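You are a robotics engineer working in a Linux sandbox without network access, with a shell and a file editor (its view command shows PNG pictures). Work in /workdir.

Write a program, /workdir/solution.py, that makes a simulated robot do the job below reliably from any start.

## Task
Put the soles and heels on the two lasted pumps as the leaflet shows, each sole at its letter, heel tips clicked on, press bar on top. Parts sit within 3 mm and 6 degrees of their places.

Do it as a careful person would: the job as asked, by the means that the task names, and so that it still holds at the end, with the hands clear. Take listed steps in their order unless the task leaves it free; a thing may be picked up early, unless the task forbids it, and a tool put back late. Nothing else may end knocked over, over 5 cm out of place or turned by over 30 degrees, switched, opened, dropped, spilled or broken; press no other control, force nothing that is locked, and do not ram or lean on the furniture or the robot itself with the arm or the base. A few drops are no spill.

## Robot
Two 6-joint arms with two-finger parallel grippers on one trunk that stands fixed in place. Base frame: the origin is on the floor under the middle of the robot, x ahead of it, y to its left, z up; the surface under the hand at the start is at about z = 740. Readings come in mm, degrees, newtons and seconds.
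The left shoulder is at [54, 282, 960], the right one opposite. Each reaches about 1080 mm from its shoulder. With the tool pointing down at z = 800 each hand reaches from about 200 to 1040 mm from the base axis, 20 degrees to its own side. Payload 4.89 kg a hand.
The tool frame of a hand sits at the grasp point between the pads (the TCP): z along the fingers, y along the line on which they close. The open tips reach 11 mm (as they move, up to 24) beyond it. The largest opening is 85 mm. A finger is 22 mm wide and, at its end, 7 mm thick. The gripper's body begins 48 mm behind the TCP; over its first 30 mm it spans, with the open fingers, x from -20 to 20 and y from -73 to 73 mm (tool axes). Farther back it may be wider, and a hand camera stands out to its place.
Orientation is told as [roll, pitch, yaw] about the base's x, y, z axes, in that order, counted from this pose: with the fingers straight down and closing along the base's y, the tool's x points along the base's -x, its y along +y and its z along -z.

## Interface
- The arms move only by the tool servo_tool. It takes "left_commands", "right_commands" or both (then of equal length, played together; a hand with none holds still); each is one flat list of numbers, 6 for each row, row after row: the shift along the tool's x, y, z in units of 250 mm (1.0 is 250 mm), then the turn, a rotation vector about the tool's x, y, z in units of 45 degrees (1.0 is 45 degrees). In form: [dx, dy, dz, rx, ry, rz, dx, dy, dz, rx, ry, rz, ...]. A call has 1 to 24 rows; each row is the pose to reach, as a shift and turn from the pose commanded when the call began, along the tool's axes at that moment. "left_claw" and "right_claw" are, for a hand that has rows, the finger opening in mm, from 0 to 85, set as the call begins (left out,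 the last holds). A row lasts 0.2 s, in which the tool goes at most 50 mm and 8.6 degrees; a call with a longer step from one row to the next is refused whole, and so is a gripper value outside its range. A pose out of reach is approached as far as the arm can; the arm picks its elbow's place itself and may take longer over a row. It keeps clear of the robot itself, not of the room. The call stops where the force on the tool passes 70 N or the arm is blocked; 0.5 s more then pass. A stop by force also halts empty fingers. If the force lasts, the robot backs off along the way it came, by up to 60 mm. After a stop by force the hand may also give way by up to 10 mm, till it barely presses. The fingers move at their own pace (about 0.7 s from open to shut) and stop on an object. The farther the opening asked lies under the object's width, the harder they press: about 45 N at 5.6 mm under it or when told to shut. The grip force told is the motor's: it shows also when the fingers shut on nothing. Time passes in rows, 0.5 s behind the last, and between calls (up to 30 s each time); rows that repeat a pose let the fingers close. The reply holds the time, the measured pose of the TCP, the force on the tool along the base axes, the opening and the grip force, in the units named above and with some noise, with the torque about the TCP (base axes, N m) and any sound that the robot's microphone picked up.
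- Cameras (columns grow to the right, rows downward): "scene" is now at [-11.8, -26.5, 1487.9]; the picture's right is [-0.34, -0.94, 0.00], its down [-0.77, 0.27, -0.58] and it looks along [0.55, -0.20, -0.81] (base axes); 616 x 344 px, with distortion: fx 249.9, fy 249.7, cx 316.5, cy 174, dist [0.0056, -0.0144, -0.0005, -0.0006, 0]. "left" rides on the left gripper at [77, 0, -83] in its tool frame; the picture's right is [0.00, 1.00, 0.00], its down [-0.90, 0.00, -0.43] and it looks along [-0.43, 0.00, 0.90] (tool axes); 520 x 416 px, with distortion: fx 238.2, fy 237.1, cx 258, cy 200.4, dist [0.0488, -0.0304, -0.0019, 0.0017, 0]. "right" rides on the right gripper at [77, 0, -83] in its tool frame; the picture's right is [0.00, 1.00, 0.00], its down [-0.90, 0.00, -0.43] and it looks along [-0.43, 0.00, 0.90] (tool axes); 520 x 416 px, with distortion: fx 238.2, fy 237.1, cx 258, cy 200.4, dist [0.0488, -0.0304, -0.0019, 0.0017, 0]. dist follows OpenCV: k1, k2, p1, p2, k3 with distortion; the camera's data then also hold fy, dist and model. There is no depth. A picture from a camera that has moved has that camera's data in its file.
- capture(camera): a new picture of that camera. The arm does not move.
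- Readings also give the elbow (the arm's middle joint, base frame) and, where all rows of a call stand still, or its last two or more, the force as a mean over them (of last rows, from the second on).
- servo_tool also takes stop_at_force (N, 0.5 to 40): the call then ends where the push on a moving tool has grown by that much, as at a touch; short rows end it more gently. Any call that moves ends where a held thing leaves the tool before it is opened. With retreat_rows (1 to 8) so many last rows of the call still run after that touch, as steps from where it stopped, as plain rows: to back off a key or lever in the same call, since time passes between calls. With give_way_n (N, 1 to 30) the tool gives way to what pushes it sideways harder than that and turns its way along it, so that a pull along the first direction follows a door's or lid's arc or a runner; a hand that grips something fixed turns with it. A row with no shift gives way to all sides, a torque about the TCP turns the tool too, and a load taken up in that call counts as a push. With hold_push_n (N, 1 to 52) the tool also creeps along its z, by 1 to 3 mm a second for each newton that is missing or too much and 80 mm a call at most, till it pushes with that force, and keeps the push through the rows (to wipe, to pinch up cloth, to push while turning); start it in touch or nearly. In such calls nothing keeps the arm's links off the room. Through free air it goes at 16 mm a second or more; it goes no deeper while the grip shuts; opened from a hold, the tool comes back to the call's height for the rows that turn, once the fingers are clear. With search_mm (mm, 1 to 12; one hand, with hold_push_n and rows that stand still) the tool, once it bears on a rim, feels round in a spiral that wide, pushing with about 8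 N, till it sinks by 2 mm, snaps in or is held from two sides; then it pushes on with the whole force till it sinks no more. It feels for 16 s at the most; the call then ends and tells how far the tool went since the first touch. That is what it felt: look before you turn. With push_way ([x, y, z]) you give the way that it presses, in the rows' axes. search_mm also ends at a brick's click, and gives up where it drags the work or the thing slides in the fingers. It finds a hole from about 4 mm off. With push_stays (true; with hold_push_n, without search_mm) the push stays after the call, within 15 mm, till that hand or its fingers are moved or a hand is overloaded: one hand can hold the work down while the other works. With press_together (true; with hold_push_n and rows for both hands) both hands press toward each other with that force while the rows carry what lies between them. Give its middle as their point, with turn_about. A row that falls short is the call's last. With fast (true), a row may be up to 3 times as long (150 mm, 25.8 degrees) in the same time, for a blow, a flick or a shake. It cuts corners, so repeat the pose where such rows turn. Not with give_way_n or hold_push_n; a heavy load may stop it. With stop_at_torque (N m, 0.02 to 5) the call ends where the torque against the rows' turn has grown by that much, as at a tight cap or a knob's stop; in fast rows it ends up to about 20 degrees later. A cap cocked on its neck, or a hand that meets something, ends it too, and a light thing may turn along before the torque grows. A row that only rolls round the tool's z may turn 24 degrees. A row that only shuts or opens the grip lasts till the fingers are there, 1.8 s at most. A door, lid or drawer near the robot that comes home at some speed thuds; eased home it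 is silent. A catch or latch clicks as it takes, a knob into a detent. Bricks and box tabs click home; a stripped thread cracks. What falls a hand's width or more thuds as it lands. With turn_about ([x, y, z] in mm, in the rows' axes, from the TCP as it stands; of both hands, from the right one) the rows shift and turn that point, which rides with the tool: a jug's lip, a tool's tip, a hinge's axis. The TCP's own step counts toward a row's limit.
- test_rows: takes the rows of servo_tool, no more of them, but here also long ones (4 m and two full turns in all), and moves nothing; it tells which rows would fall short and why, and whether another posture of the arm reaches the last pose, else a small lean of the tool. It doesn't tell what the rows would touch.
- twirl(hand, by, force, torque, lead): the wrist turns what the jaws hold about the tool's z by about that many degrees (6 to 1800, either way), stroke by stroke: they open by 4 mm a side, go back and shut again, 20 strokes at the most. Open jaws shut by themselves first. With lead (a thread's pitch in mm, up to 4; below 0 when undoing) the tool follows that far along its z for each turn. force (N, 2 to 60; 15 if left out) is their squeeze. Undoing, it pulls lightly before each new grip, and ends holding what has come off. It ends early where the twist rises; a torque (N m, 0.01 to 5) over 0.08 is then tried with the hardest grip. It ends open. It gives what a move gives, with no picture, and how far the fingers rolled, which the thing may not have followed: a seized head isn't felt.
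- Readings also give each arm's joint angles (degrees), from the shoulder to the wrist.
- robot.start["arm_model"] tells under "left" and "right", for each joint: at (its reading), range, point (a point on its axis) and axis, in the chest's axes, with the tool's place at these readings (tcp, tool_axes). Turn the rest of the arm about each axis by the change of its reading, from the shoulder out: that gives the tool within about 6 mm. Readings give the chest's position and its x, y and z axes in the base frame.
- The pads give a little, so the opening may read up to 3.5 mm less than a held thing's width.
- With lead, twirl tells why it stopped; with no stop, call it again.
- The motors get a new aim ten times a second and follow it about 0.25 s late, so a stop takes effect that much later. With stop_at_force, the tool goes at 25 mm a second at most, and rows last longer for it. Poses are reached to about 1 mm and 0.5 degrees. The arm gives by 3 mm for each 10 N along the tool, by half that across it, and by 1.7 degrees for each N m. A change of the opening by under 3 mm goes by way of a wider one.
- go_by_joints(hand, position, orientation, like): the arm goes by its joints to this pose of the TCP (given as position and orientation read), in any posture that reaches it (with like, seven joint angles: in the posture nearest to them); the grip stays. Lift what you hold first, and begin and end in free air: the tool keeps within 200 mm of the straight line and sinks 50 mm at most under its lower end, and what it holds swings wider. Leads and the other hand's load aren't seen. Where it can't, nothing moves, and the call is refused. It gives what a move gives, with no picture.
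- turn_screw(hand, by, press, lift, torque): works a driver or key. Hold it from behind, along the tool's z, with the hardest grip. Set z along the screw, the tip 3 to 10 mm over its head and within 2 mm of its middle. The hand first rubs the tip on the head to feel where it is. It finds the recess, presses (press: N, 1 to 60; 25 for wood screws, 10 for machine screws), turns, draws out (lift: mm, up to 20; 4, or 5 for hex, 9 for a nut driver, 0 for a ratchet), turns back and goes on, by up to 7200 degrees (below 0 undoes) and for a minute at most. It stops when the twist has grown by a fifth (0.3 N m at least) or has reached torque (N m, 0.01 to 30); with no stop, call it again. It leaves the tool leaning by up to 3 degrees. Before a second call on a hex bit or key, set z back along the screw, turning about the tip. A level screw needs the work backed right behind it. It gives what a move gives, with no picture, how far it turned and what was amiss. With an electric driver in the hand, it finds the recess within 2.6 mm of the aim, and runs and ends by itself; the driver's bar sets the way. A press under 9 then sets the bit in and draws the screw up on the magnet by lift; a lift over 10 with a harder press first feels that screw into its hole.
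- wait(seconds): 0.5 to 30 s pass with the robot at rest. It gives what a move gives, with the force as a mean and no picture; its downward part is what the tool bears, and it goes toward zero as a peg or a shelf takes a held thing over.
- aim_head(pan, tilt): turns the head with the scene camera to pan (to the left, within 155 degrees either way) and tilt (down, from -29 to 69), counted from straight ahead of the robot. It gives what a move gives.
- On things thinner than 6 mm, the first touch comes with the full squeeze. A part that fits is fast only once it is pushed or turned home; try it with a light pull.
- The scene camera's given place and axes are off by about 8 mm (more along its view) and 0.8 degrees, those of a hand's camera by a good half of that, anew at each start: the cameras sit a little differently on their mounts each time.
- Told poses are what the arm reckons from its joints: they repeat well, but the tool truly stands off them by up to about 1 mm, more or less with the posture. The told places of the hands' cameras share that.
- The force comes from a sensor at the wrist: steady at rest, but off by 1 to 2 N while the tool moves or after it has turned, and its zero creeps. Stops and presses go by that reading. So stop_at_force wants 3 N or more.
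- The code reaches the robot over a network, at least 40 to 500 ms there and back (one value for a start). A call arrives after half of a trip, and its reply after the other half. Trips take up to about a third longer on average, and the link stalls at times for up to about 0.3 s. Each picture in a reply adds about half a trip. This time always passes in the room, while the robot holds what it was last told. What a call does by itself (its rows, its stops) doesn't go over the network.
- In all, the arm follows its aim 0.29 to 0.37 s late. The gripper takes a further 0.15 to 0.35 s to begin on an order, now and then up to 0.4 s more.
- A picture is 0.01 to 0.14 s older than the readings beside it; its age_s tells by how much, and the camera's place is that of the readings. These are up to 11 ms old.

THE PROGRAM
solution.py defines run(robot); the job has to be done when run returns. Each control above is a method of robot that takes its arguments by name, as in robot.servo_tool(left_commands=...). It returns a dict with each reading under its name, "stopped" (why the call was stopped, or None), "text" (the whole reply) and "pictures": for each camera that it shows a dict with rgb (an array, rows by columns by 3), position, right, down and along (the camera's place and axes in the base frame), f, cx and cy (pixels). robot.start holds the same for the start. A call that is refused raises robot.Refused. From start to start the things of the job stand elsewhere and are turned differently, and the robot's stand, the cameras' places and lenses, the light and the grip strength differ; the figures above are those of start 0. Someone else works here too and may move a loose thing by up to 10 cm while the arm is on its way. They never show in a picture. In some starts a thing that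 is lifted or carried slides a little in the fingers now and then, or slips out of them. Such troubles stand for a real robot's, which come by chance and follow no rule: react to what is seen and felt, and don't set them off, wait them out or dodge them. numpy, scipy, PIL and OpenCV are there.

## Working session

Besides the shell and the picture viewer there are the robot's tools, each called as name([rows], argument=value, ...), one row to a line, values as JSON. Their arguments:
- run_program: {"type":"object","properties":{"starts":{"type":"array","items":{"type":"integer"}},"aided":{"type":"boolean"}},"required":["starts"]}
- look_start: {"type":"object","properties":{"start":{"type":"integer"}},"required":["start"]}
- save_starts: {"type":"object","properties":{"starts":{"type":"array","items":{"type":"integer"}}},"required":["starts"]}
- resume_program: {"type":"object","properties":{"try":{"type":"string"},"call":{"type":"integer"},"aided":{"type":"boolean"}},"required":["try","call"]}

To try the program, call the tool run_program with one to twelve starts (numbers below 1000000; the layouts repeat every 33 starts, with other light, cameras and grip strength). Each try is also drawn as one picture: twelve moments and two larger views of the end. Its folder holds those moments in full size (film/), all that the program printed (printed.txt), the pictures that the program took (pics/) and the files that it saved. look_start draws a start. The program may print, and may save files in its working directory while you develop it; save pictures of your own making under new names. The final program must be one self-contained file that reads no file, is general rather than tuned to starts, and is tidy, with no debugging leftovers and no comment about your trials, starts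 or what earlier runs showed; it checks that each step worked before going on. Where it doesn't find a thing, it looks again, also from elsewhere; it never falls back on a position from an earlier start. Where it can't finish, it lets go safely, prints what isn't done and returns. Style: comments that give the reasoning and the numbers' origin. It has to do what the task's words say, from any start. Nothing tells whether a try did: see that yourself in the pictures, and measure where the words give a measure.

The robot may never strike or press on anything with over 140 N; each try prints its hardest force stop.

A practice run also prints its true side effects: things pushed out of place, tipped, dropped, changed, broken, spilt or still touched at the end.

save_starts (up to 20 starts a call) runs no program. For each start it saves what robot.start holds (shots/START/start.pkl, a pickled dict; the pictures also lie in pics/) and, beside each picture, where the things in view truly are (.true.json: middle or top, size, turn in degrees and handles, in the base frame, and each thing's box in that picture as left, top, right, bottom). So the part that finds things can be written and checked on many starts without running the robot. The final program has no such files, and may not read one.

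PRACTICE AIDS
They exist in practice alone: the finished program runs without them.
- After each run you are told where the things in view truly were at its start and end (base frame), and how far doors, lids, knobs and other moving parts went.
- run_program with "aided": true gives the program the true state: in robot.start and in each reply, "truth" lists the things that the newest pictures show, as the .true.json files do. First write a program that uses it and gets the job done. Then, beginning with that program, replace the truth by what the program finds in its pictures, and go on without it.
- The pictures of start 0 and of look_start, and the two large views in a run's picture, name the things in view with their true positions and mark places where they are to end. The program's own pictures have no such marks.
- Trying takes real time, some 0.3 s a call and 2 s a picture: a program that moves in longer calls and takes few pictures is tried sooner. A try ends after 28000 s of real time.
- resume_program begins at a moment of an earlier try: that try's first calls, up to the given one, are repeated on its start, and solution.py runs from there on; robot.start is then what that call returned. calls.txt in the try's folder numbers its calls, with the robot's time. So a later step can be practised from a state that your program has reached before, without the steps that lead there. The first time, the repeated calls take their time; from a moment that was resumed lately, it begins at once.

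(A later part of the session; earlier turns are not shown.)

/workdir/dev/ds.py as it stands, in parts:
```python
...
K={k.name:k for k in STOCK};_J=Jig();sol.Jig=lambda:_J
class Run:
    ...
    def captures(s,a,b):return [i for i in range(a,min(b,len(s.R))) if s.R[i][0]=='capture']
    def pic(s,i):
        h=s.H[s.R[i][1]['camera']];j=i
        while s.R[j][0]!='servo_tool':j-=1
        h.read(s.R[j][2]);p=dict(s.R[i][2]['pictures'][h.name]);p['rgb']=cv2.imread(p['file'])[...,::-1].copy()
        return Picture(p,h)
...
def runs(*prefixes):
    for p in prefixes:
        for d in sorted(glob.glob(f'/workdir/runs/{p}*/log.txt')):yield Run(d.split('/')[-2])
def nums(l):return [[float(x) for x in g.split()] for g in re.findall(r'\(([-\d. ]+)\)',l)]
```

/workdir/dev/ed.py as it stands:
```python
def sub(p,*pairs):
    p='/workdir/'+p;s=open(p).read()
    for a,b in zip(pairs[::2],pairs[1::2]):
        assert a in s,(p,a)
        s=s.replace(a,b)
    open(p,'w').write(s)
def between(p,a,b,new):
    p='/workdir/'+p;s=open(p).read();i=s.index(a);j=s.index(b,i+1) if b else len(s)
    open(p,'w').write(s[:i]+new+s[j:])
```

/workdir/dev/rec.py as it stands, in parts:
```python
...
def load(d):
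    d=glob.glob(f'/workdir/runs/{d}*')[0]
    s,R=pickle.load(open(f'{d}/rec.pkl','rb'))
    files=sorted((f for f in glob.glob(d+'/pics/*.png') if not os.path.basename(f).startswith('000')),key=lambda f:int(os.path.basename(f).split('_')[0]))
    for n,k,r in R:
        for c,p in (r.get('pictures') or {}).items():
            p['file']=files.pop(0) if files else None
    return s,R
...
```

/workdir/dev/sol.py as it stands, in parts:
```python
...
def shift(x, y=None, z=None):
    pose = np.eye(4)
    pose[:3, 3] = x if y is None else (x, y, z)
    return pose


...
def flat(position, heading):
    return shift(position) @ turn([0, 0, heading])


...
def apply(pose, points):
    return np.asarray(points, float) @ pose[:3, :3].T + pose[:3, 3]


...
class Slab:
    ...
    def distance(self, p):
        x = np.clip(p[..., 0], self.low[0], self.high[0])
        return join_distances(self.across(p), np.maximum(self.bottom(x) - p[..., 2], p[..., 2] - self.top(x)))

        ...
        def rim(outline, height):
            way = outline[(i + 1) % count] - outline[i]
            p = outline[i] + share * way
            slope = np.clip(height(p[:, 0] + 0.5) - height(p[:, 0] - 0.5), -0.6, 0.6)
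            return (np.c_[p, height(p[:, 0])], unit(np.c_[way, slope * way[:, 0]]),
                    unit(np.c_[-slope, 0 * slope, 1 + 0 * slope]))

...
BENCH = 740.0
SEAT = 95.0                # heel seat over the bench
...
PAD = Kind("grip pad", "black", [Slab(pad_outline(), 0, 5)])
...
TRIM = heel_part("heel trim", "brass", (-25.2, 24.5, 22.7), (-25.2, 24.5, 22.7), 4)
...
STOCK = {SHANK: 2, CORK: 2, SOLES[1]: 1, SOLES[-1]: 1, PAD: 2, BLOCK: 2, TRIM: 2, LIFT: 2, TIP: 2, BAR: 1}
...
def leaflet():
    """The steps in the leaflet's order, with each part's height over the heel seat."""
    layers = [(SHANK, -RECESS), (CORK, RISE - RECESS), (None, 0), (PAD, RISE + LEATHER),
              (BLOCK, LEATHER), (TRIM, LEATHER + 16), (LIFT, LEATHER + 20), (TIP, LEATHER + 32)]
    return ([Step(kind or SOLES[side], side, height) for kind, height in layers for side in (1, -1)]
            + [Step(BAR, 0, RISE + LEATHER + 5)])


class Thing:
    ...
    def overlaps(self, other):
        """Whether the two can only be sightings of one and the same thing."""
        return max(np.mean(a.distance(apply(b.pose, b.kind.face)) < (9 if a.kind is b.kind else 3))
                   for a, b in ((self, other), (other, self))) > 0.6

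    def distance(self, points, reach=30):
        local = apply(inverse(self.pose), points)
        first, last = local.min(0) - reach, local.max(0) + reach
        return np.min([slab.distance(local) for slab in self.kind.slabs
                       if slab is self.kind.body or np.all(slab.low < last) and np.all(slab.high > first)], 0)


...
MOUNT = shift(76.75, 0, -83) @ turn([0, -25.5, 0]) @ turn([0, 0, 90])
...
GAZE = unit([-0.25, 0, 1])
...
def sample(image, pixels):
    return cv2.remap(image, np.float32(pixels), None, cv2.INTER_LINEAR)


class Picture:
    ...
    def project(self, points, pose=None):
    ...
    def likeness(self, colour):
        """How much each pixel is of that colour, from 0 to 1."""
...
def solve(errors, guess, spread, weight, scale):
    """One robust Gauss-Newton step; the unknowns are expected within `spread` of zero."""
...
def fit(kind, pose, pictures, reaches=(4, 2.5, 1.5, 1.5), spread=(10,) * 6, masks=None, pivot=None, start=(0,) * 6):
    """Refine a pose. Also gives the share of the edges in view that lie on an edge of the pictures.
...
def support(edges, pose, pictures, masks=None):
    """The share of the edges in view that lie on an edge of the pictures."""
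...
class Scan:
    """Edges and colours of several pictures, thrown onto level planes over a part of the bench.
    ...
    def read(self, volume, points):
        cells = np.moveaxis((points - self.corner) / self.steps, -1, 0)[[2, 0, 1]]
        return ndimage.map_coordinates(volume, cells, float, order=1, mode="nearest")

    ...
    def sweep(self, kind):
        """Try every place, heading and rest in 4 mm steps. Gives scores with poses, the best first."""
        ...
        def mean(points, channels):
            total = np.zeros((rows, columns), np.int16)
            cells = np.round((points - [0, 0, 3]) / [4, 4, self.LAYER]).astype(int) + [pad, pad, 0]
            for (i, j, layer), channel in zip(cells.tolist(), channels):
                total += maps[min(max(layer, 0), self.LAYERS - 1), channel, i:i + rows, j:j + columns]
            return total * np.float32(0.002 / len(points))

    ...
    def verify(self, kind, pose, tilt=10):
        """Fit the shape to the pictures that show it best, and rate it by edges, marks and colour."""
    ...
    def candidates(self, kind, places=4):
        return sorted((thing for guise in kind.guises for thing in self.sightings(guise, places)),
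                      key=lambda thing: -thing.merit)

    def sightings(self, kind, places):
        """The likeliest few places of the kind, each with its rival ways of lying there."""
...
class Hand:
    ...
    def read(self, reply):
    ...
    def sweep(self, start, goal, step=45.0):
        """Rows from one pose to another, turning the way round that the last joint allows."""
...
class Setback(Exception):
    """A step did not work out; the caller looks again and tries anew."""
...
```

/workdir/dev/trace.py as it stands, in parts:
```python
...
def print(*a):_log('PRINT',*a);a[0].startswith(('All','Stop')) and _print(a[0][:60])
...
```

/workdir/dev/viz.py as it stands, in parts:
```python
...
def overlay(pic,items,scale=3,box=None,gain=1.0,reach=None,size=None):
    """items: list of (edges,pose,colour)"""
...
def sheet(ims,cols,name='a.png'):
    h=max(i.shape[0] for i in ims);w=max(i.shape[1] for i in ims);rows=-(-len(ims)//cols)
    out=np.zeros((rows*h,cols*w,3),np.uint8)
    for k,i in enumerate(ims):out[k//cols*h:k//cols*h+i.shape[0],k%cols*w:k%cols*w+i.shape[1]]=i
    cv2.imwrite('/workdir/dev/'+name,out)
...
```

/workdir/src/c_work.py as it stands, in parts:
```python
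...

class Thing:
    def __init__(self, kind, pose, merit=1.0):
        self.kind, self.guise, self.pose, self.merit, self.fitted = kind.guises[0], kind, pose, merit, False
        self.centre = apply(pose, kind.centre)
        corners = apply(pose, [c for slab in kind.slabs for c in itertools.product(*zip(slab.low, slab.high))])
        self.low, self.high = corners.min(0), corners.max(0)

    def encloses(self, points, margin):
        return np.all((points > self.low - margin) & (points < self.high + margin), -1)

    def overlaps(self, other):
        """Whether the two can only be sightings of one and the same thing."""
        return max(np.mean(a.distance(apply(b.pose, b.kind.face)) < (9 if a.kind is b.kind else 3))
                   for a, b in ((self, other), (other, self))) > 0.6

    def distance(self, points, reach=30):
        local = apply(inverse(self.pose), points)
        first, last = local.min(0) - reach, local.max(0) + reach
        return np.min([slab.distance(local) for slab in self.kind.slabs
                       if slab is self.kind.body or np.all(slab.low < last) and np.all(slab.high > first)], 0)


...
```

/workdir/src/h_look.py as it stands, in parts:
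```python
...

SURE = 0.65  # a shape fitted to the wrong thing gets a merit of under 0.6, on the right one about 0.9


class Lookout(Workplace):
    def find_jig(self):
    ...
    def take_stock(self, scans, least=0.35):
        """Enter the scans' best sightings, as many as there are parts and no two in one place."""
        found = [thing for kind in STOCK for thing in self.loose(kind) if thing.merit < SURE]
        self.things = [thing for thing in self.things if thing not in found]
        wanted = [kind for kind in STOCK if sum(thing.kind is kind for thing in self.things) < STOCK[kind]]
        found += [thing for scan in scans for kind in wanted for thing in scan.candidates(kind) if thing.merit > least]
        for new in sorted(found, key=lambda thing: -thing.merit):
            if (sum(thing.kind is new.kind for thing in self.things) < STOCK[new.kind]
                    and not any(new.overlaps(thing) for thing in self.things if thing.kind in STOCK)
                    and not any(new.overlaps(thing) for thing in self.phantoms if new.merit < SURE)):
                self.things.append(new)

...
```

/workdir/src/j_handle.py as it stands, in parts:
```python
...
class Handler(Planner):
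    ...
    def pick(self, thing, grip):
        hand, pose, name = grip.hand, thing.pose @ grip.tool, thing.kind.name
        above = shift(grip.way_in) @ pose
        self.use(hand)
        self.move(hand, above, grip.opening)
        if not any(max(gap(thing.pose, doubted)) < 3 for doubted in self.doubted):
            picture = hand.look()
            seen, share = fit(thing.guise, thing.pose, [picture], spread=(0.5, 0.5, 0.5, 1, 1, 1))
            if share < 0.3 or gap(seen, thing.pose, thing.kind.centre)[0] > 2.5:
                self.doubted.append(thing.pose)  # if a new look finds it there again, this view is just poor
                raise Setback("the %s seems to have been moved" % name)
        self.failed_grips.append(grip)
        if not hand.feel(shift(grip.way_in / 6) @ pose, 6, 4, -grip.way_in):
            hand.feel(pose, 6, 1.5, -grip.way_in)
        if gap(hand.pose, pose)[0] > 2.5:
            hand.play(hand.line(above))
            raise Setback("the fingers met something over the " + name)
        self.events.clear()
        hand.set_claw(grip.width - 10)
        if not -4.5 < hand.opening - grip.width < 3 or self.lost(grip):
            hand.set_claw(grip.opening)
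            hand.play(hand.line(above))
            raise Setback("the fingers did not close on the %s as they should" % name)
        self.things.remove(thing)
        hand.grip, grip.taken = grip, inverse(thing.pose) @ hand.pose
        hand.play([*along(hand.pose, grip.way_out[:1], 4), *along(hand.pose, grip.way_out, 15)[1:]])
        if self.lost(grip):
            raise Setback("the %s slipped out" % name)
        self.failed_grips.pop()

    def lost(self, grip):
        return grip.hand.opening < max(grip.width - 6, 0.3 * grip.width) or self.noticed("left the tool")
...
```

```bash
cd /workdir && grep -E "close|around|PRINT" runs/025_start217/log.txt | awk '$1>=435 && $1<=465' | cut -c1-200; cat > dev/z9.py <<'EOF'
import sys;sys.path.insert(0,'dev')
from ds import *
r=Run('025_start204');W=r.W;ims=[]
for a,b in((341,356),(384,396),(435,447)):
    I=r.captures(a,b);print(I);P=[r.pic(i) for i in I[-3:]]
    middle = apply(W.jig_pose, W.jig.centre)
    for h in(-24,-3,18,39):
        s=Scan(W,P,middle-220,middle+220,[PAD],BENCH+SEAT+h)
        print(h,[(t.centre.round(),round(t.merit,2)) for t in s.candidates(PAD)[:2]],[(round(sc,2),apply(p,PAD.centre).round()) for sc,p in s.sweep(PAD)[:1]])
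    ims+=[overlay(p,[(PAD.rim,flat([731,-341,874.5],40),(0,255,0))],box=(0,0,520,416),scale=.9) for p in P]
sheet(ims,3)
EOF
OMP_NUM_THREADS=1 timeout 500 python3 dev/z9.py
```

```text
449  close l None 
455 around heel trim 0.90(687 155 755)h-10 t2
455 PRINT heel trim on pump R: the heel trim is not where it was seen
460  close r heel trim 0.88(687 155 756)h-10 t0 
[345, 347, 349, 351, 353, 355]
-24 [(array([ 759., -195.,  839.]), np.float64(0.4)), (array([ 751., -198.,  840.]), np.float64(0.35))] [(0.29, array([ 758., -195.,  828.]))]
-3 [(array([ 731., -341.,  876.]), np.float64(0.92)), (array([ 731., -341.,  876.]), np.float64(0.92))] [(0.37, array([ 758., -199.,  842.]))]
18 [(array([ 731., -341.,  876.]), np.float64(0.92)), (array([ 731., -341.,  876.]), np.float64(0.92))] [(0.79, array([ 750., -211.,  870.]))]
39 [(array([ 731., -341.,  876.]), np.float64(0.92)), (array([ 731., -341.,  876.]), np.float64(0.92))] [(0.86, array([ 750., -211.,  876.]))]
[385, 387, 389, 391, 393, 395]
-24 [] [(0.24, array([ 754., -207.,  828.]))]
-3 [(array([ 731., -341.,  876.]), np.float64(0.92)), (array([ 731., -341.,  876.]), np.float64(0.91))] [(0.35, array([ 738., -343.,  848.]))]
18 [(array([ 731., -341.,  876.]), np.float64(0.93)), (array([ 731., -341.,  876.]), np.float64(0.93))] [(0.68, array([ 730., -343.,  870.]))]
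39 [(array([ 731., -341.,  876.]), np.float64(0.91)), (array([ 750., -209.,  877.]), np.float64(0.82))] [(0.86, array([ 750., -211.,  876.]))]
[436, 438, 440, 442, 444, 446]
-24 [] [(0.23, array([ 734., -347.,  828.]))]
-3 [(array([ 731., -341.,  877.]), np.float64(0.93)), (array([ 750., -209.,  875.]), np.float64(0.91))] [(0.35, array([ 734., -343.,  848.]))]
18 [(array([ 731., -341.,  877.]), np.float64(0.93)), (array([ 731., -341.,  877.]), np.float64(0.93))] [(0.79, array([ 750., -211.,  870.]))]
39 [(array([ 731., -341.,  877.]), np.float64(0.93)), (array([ 731., -341.,  877.]), np.float64(0.93))] [(0.88, array([ 750., -211.,  876.]))]
```

View /workdir/dev/a.png

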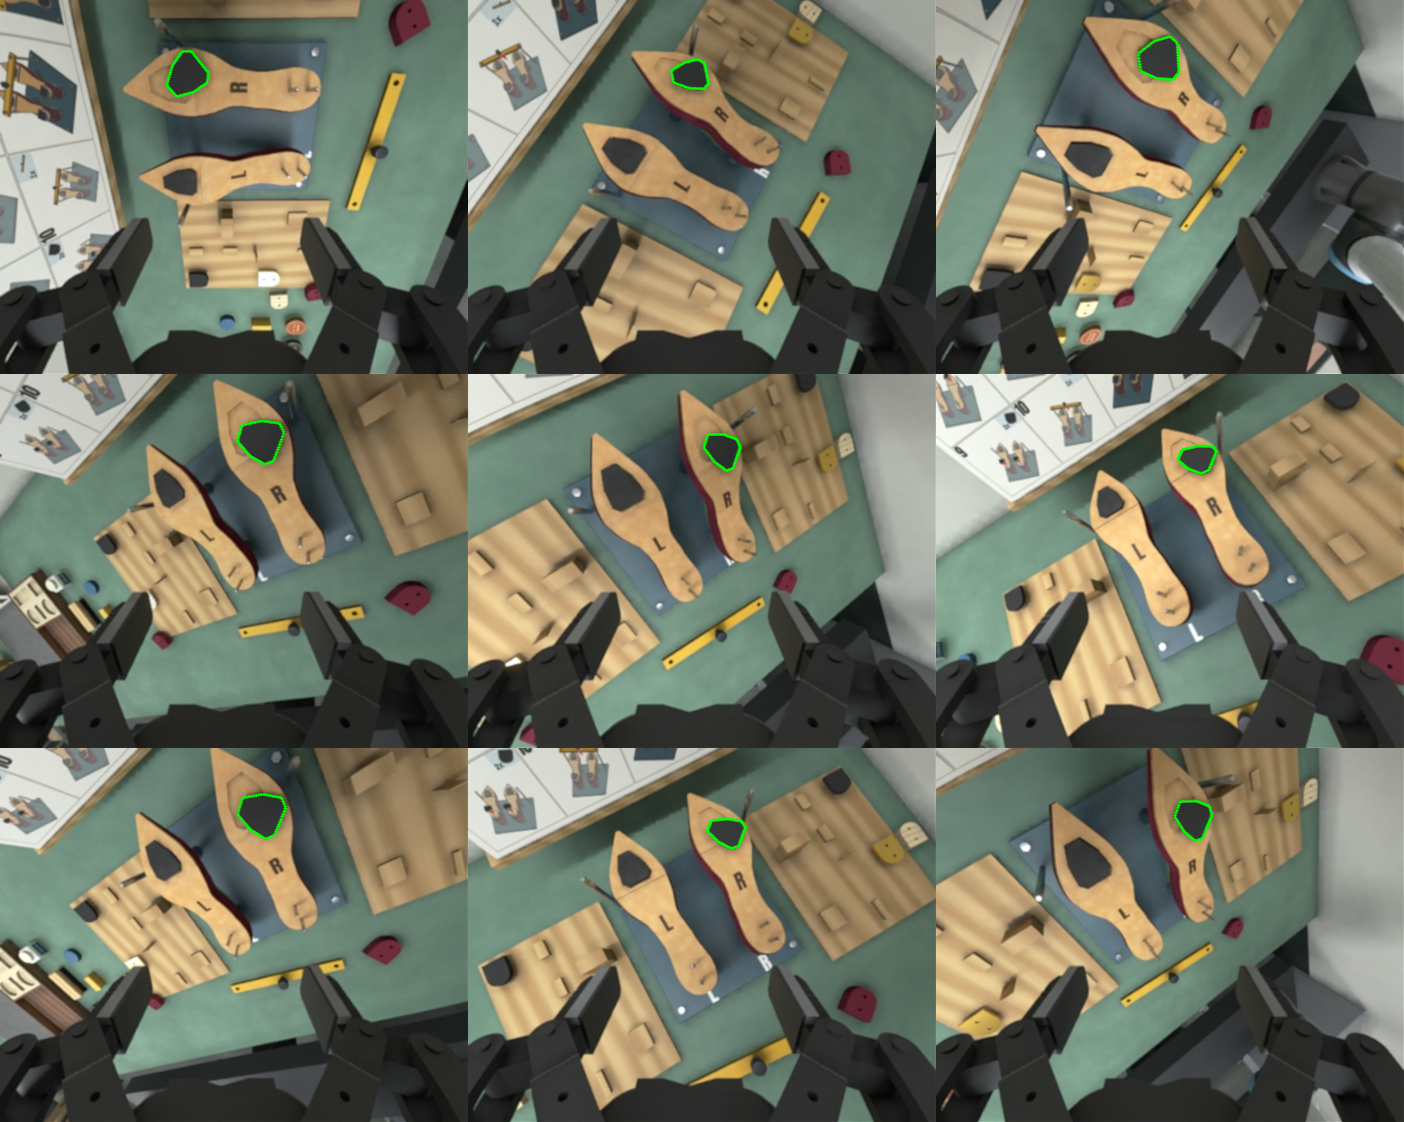

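```bash
cd /workdir && cat > dev/z9.py <<'EOF'
import sys;sys.path.insert(0,'dev')
from ds import *
for r in runs(*sys.argv[1:]):
    W=r.W;a=int(next(l for l in r.log if ' jig ' in l).split()[0]);b=int(next(l for l in r.log if ' survey ' in l).split()[0])
    P=[r.pic(i) for i in r.captures(a,b)]
    s=Scan(W,P,W.jig_pose[:2,3]-[390,490],W.jig_pose[:2,3]+[420,640],STOCK)
    found=sorted((t for k in STOCK for t in s.candidates(k)),key=lambda t:-t.merit);T=[];out=[]
    for n in found:
        o=[t for t in T if n.overlaps(t)]
        if not o and sum(t.kind is n.kind for t in T)<STOCK[n.kind]:T.append(n)
        elif n.merit>.55 and not any(t.kind is n.kind for t in o):
            x='%s%d %.2f'%(n.kind.name.split()[-1],n.kind.guises.index(n.guise),n.merit)+(' on %s %.1f'%(o[0].kind.name.split()[-1],np.median(o[0].distance(apply(n.pose,n.kind.face)))) if o else str(n.centre.round()))
            if not any(y.split()[0]==x.split()[0] for y in out):out.append(x)
    print(r.d[-3:],'min %.2f %s'%(T[-1].merit,T[-1].kind.name),out,flush=True)
EOF
export OMP_NUM_THREADS=1; (timeout 560 python3 dev/z9.py 023 > /tmp/a.txt &  timeout 560 python3 dev/z9.py 025 > /tmp/b.txt; wait); cat /tmp/a.txt /tmp/b.txt
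```

```text
167 min 0.83 left outsole ['trim0 0.76 on lift 1.2', 'shank1 0.73[ 900. -325.  769.]', 'shank2 0.72[ 898. -339.  767.]', 'pad0 0.64[511. 183. 761.]']
168 min 0.72 right outsole ['pad0 0.72[510. 383. 761.]', 'trim0 0.62 on lift 1.6', 'shank3 0.60[ 669. -557.  758.]', 'tip0 0.59[513. 387. 760.]', 'outsole0 0.58 on outsole -0.0']
170 min 0.75 left outsole ['pad0 0.69[510. 286. 760.]', 'shank3 0.59[ 527. -712.  743.]']
172 min 0.70 heel trim ['trim0 0.75 on lift -4.0', 'tip1 0.75[513. 335. 761.]', 'pad0 0.70[511. 335. 761.]', 'tip0 0.69[513. 333. 757.]', 'shank2 0.62[799.  63. 758.]', 'shank3 0.59[ 405. -379.  747.]']
173 min 0.72 right outsole ['trim0 0.64[607. 192. 770.]', 'pad0 0.63 on tip 7.8', 'tip0 0.58 on pad 0.2', 'shank3 0.56[ 447. -646.  751.]']
177 min 0.68 right outsole ['trim0 0.73 on lift 1.0', 'shank2 0.66[ 790. -663.  765.]', 'pad0 0.61[515. 386. 762.]', 'tip0 0.58[512. 383. 758.]']
181 min 0.77 left outsole ['shank3 0.67[699.  26. 757.]', 'trim0 0.65 on lift -0.1', 'pad0 0.60[835.  29. 763.]', 'tip0 0.56 on pad 1.0']
182 min 0.69 right outsole ['pad0 0.66[508. 386. 758.]', 'shank2 0.63[812. -20. 760.]', 'shank3 0.59[423.  42. 752.]', 'trim0 0.57 on lift 0.3']
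185 min 0.52 cork filler ['shank1 0.58[ 884. -340.  759.]']
186 min 0.80 left outsole ['pad0 0.69[517. 385. 763.]', 'tip0 0.61[514. 383. 756.]']
194 min 0.75 left outsole ['pad0 0.57 on tip 0.2']
197 min 0.76 steel shank ['pad0 0.69[516. 387. 759.]', 'shank2 0.66[806. 112. 764.]', 'tip0 0.62[512. 382. 757.]', 'tip1 0.57[513. 384. 760.]']
199 min 0.76 left outsole ['shank3 0.83[ 464. -512.  748.]', 'trim0 0.78 on lift 2.3', 'lift1 0.62 on trim 8.3', 'shank1 0.61[ 625. -649.  757.]', 'pad0 0.60[510. 384. 758.]', 'tip0 0.59[513. 383. 755.]', 'shank2 0.58[ 709. -652.  754.]']
202 min 0.66 right outsole ['shank3 0.93[ 457. -512.  750.]', 'trim0 0.87 on lift -0.3', 'pad0 0.56 on tip 0.3']
204 min 0.75 left outsole ['shank2 0.69[804.  51. 764.]', 'pad0 0.66[509. 335. 757.]', 'shank1 0.60[ 617. -122.  761.]', 'trim0 0.58 on lift 2.5', 'tip0 0.57[517. 335. 758.]']
207 min 0.67 heel trim ['shank3 0.68[458. 164. 756.]']
209 min 0.64 cork filler ['trim0 0.64[598. 300. 757.]', 'shank1 0.60[ 673. -640.  757.]', 'pad0 0.59[508. 387. 758.]', 'tip0 0.57 on pad 1.3']
210 min 0.74 left outsole ['trim0 0.79 on lift -2.4', 'pad0 0.75[516. 388. 758.]', 'tip0 0.70[513. 382. 759.]', 'shank1 0.58[ 808. -670.  751.]', 'shank2 0.57[ 685. -656.  769.]']
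211 min 0.67 left outsole ['trim0 0.75 on lift 0.2', 'pad0 0.65[516. 386. 761.]']
212 min 0.80 cork filler ['pad0 0.60 on tip -0.2', 'lift1 0.58 on trim 8.3']
214 min 0.79 left outsole ['pad0 0.78[510. 284. 759.]', 'shank3 0.69[699.  25. 754.]', 'trim0 0.69 on lift 0.3', 'tip0 0.63[512. 283. 757.]']
217 min 0.44 heel trim ['pad0 0.74[511. 382. 760.]', 'trim0 0.70 on lift 2.7', 'tip0 0.65[512. 385. 757.]']
221 min 0.22 cork filler ['trim0 0.78 on lift -1.9', 'shank3 0.57[ 748. -311.  749.]', 'pad0 0.57 on tip -0.5']
230 min 0.71 right outsole ['trim0 0.67[603. 292. 762.]', 'pad0 0.57 on tip -0.0']
```

```bash
cd /workdir && cat > dev/z10.py <<'EOF'
import sys;sys.path.insert(0,'dev')
from ds import *
ims=[]
for d,a,b,T in(('025_start207',484,494,flat([599,142,754],1)),('025_start217',439,449,flat([687,155,754],-10))):
    r=Run(d);W=r.W;P=[r.pic(i) for i in r.captures(a,b)][-3:];c=T[:3,3]
    s=Scan(W,P,c-65,c+65,[TRIM]);t=s.verify(TRIM,T)
    print(d,t.merit,fit(TRIM,T,P)[1],support(TRIM.marks,t.pose,P),s.read(s.tints['brass'],apply(t.pose,TRIM.face)).mean(),np.median(P[0].hand.greens,0))
    for p in P:
        px=p.project(apply(t.pose,TRIM.face))[None];print('  ',np.median(sample(p.rgb,px)[0],0),sample(p.likeness('brass'),px).mean())
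    ims+=[overlay(p,[(TRIM.rim[::8],t.pose,(0,255,0))],size=(260,220)) for p in P]
sheet(ims,6)
EOF
OMP_NUM_THREADS=1 timeout 500 python3 dev/z10.py
```

```text
025_start207 0.8797130171161499 0.9318879382917372 0.9773949082191876 64.39483737104776 [110. 131. 112.]
   [162. 131.  59.] 0.6461226
   [0. 0. 0.] 0.018746495
   [158. 127.  60.] 0.8929209
025_start217 0.9655113473560272 0.9639135992663682 0.9872859385982146 87.15069033585682 [104. 128. 113.]
   [133. 108.  50.] 0.96806234
   [0. 0. 0.] 0.19190042
   [148. 119.  63.] 0.8954107
```

View /workdir/dev/a.png

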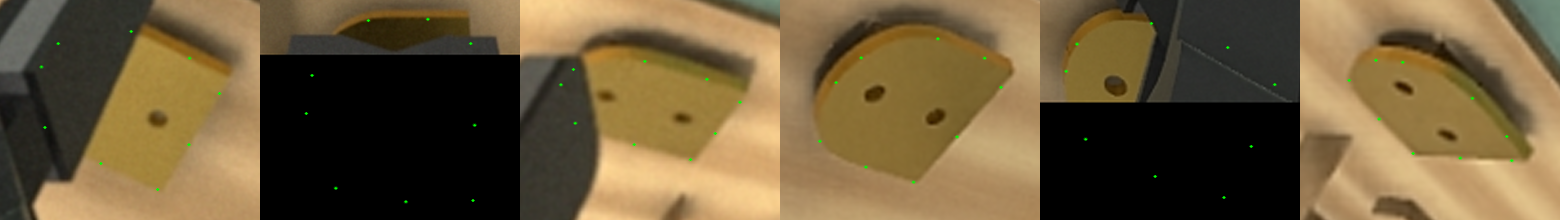

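```bash
cd /workdir && cat > dev/z10.py <<'EOF'
import sys;sys.path.insert(0,'dev')
from ds import *
def aim(P):
    A=np.zeros((3,3));b=np.zeros(3)
    for p in P:
        d=p.tool[:3,:3]@GAZE;M=np.eye(3)-np.outer(d,d);A+=M;b+=M@apply(p.tool,MOUNT[:3,3])
    return np.linalg.solve(A,b)
steps={x.name:x for x in leaflet()};out=[]
for r in runs(*sys.argv[2:]):
    W=r.W
    for l in r.log:
        w=l.split()
        if len(w)<2:continue
        if w[1]=='STEP':st=steps[' '.join(w[2:-1])]
        if w[1]!='close':continue
        n=int(w[0]);none=w[3]=='None';k=st.kind if none else K[w[3]+' '+w[4]]
        if not none and len(k.guises)==1:out.append((r.d,n,k.name,False,[float(w[5].split('(')[0])],None));continue
        P=[r.pic(i) for i in r.captures(n-14,n)[-3 if none else -2:]];c=aim(P) if none else np.array(nums(l)[0])
        res=[]
        for Q in (P[:2],P) if none else (P,):
            s=Scan(W,Q,c-k.radius-40,c+k.radius+40,[k]);res+=[round(float(max([t.merit for t in s.sightings(g,2)],default=0)),2) for g in k.guises]
        out.append((r.d,n,k.name,none,res,c.round()))
pickle.dump(out,open(sys.argv[1],'wb'))
EOF
export OMP_NUM_THREADS=1; (timeout 570 python3 dev/z10.py /tmp/a.pkl 023 022_start14 &  timeout 570 python3 dev/z10.py /tmp/b.pkl 025 022_start15; wait); python3 - <<'EOF'
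import pickle,collections,numpy as np
O=pickle.load(open('/tmp/a.pkl','rb'))+pickle.load(open('/tmp/b.pkl','rb'))
for o in O:
    if o[3]:print(o)
D=collections.defaultdict(list)
for o in O:
    if not o[3]:D[o[2]].append(o)
for k,v in D.items():
    print(k,len(v),'best merits',np.sort([max(o[4]) for o in v])[:5])
    if len(v[0][4])>1:
        v.sort(key=lambda o:np.diff(np.sort(o[4]))[-1]);print('    ',[(o[0][-3:],o[1],o[4]) for o in v[:4]])
EOF
```

```text
('023_start185', 233, 'cork filler', True, [0.58, 0.41], array([ 692., -132.,  753.]))
('022_start141', 499, 'heel trim', True, [0.2, 0.22], array([605., 293., 763.]))
('022_start142', 700, 'heel lift', True, [0.0, 0.0, 0.0, 0.0], array([ 330., -471.,  753.]))
('022_start143', 402, 'heel block', True, [0.0, 0.0, 0.0, 0.0], array([329.,  88., 757.]))
('025_start204', 402, 'grip pad', True, [0.25, 0.18], array([512., 334., 759.]))
('025_start207', 494, 'heel trim', True, [0.28, 0.24], array([599., 296., 760.]))
('025_start209', 424, 'heel block', True, [0.0, 0.0, 0.0, 0.0], array([329.,  88., 756.]))
('025_start217', 449, 'heel trim', True, [0.12, 0.21], array([597., 301., 755.]))
('025_start221', 119, 'steel shank', True, [0.0, 0.0, 0.0, 0.0, 0.0, 0.0, 0.0, 0.0], array([321., 102., 748.]))
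('025_start221', 181, 'steel shank', True, [0.0, 0.0, 0.0, 0.0, 0.0, 0.0, 0.0, 0.0], array([321.,  82., 749.]))
('025_start221', 241, 'steel shank', True, [0.0, 0.0, 0.0, 0.0, 0.0, 0.0, 0.0, 0.0], array([321., 101., 748.]))
steel shank 94 best merits [0.84 0.84 0.86 0.86 0.87]
     [('197', 56, [0.17, 0.89, 0.79, 0.16]), ('230', 63, [0.18, 0.89, 0.79, 0.27]), ('186', 134, [0.16, 0.83, 0.93, 0.22]), ('186', 113, [0.16, 0.81, 0.92, 0.21])]
cork filler 76 best merits [0.76 0.79 0.8  0.8  0.81]
left outsole 52 best merits [0.76 0.78 0.79 0.8  0.8 ]
     [('141', 227, [0.84, 0.38]), ('145', 211, [0.84, 0.38]), ('149', 211, [0.85, 0.38]), ('159', 209, [0.78, 0.31])]
right outsole 38 best merits [0.76 0.79 0.81 0.82 0.82]
     [('146', 326, [0.76, 0.31]), ('230', 283, [0.82, 0.36]), ('185', 374, [0.79, 0.31]), ('202', 238, [0.86, 0.36])]
grip pad 70 best merits [0.83 0.85 0.86 0.87 0.88]
heel block 70 best merits [0.72 0.72 0.77 0.77 0.78]
     [('173', 384, [0.72, 0.5]), ('202', 432, [0.78, 0.47]), ('173', 347, [0.78, 0.46]), ('149', 399, [0.85, 0.51])]
heel trim 68 best merits [0.74 0.82 0.83 0.84 0.84]
heel lift 70 best merits [0.89 0.89 0.9  0.91 0.91]
     [('143', 592, [0.96, 0.78]), ('221', 815, [0.96, 0.75]), ('210', 484, [0.98, 0.76]), ('221', 794, [0.95, 0.73])]
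heel tip 68 best merits [0.68 0.74 0.77 0.77 0.79]
     [('230', 587, [0.81, 0.49]), ('170', 528, [0.77, 0.44]), ('202', 581, [0.79, 0.46]), ('182', 576, [0.68, 0.35])]
press bar 34 best merits [0.44 0.46 0.49 0.78 0.83]
     [('142', 790, [0.43, 0.44]), ('177', 604, [0.46, 0.25]), ('210', 595, [0.49, 0.27]), ('202', 632, [0.78, 0.38])]
```

```bash
cd /workdir && cat > /tmp/e.py <<'EOF'
import sys;sys.path.insert(0,'/workdir/dev')
from ed import *
sub('src/c_work.py',
'''        """Whether the two can only be sightings of one and the same thing."""
''','''        """Whether the two can only be sightings of one and the same thing."""
        small, large = sorted((self, other), key=lambda thing: thing.kind.radius)
        if small.kind.radius < 0.6 * large.kind.radius and small.merit > SURE:  # it lies on the other
            return False
''',
'''class Thing:
''','''SURE = 0.65  # seen from near, a shape gets a merit of under 0.6 on the wrong thing, about 0.9 on the right one


class Thing:
''')
sub('src/h_look.py',
'''SURE = 0.65  # a shape fitted to the wrong thing gets a merit of under 0.6, on the right one about 0.9


''','',
'''        found += [thing for scan in scans for kind in wanted for thing in scan.candidates(kind) if thing.merit > least]
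''','''        for new in (thing for scan in scans for kind in wanted for thing in scan.candidates(kind)):
            new.merit *= 0.7 ** sum(old.kind is new.kind and new.overlaps(old) for old in self.phantoms)
            if new.merit > least:
                found.append(new)
''',
'''if thing.kind in STOCK)
                    and not any(new.overlaps(thing) for thing in self.phantoms if new.merit < SURE)):
''','''if thing.kind in STOCK)):
''')
sub('src/j_handle.py',
'''        above = shift(grip.way_in) @ pose
''','''        above = shift(grip.way_in) @ pose
        self.failed_grips.append(grip)  # until it has worked, or turned out not to be at fault
''',
'''                raise Setback("the %s seems to have been moved" % name)
        self.failed_grips.append(grip)
''','''                self.failed_grips.pop()
                raise Setback("the %s seems to have been moved" % name)
''')
EOF
python3 /tmp/e.py && ./build.sh dev/trace.py; for x in 022_start142:790 023_start177:604 025_start210:595; do grep -B1 "^${x#*:}  close" runs/${x%:*}/log.txt | cut -c1-150; done;  export OMP_NUM_THREADS=1; cat > dev/z9.py <<'EOF'
import sys;sys.path.insert(0,'dev')
from ds import *
for r in runs(*sys.argv[1:]):
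    W=r.W;a=int(next(l for l in r.log if ' jig ' in l).split()[0]);l=next(l for l in r.log if ' survey ' in l);b=int(l.split()[0])
    P=[r.pic(i) for i in r.captures(a,b)]
    s=Scan(W,P,W.jig_pose[:2,3]-[390,490],W.jig_pose[:2,3]+[420,640],STOCK);W.take_stock([s])
    old=[(n,np.array(c.split(),float)) for n,c in re.findall(r'([a-z]+ [a-z]+) [\d.]+\(([^)]*)\)',l)]
    print(r.d[-3:],len(W.things),[(t.kind.name,t.centre.round(),round(t.merit,2)) for t in W.things if not any(n==t.kind.name and np.linalg.norm(c-t.centre)<8 for n,c in old)],[(t.kind.name,t.kind.guises.index(t.guise)) for t in W.things if t.guise is not t.kind],flush=True)
EOF
(timeout 560 python3 dev/z9.py 023 > /tmp/a.txt &  timeout 560 python3 dev/z9.py 025 > /tmp/b.txt; wait); cat /tmp/a.txt /tmp/b.txt | tr '\n' ';'
```

```text
786 STEP press bar 134
790  close r press bar 0.87(462 -215 745)h96 t0 true(-0.2 -0.4 0.4)y-180 t0
600 STEP press bar 90
604  close r press bar 0.89(407 -291 745)h86 t1 
591 STEP press bar 118
595  close r press bar 0.91(408 -291 745)h-94 t0 
167 17 [] [];168 17 [] [];170 17 [] [];172 17 [] [];173 17 [] [];177 17 [] [('steel shank', 1)];181 17 [] [];182 16 [] [];185 17 [] [];186 17 [] [];194 17 [] [];197 17 [] [('steel shank', 1)];199 17 [] [];202 17 [] [];204 17 [] [];207 17 [] [];209 17 [] [];210 17 [] [('steel shank', 1)];211 17 [] [];212 17 [] [('steel shank', 1)];214 17 [] [];217 17 [] [];221 16 [] [];230 17 [] [('steel shank', 1)];
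```

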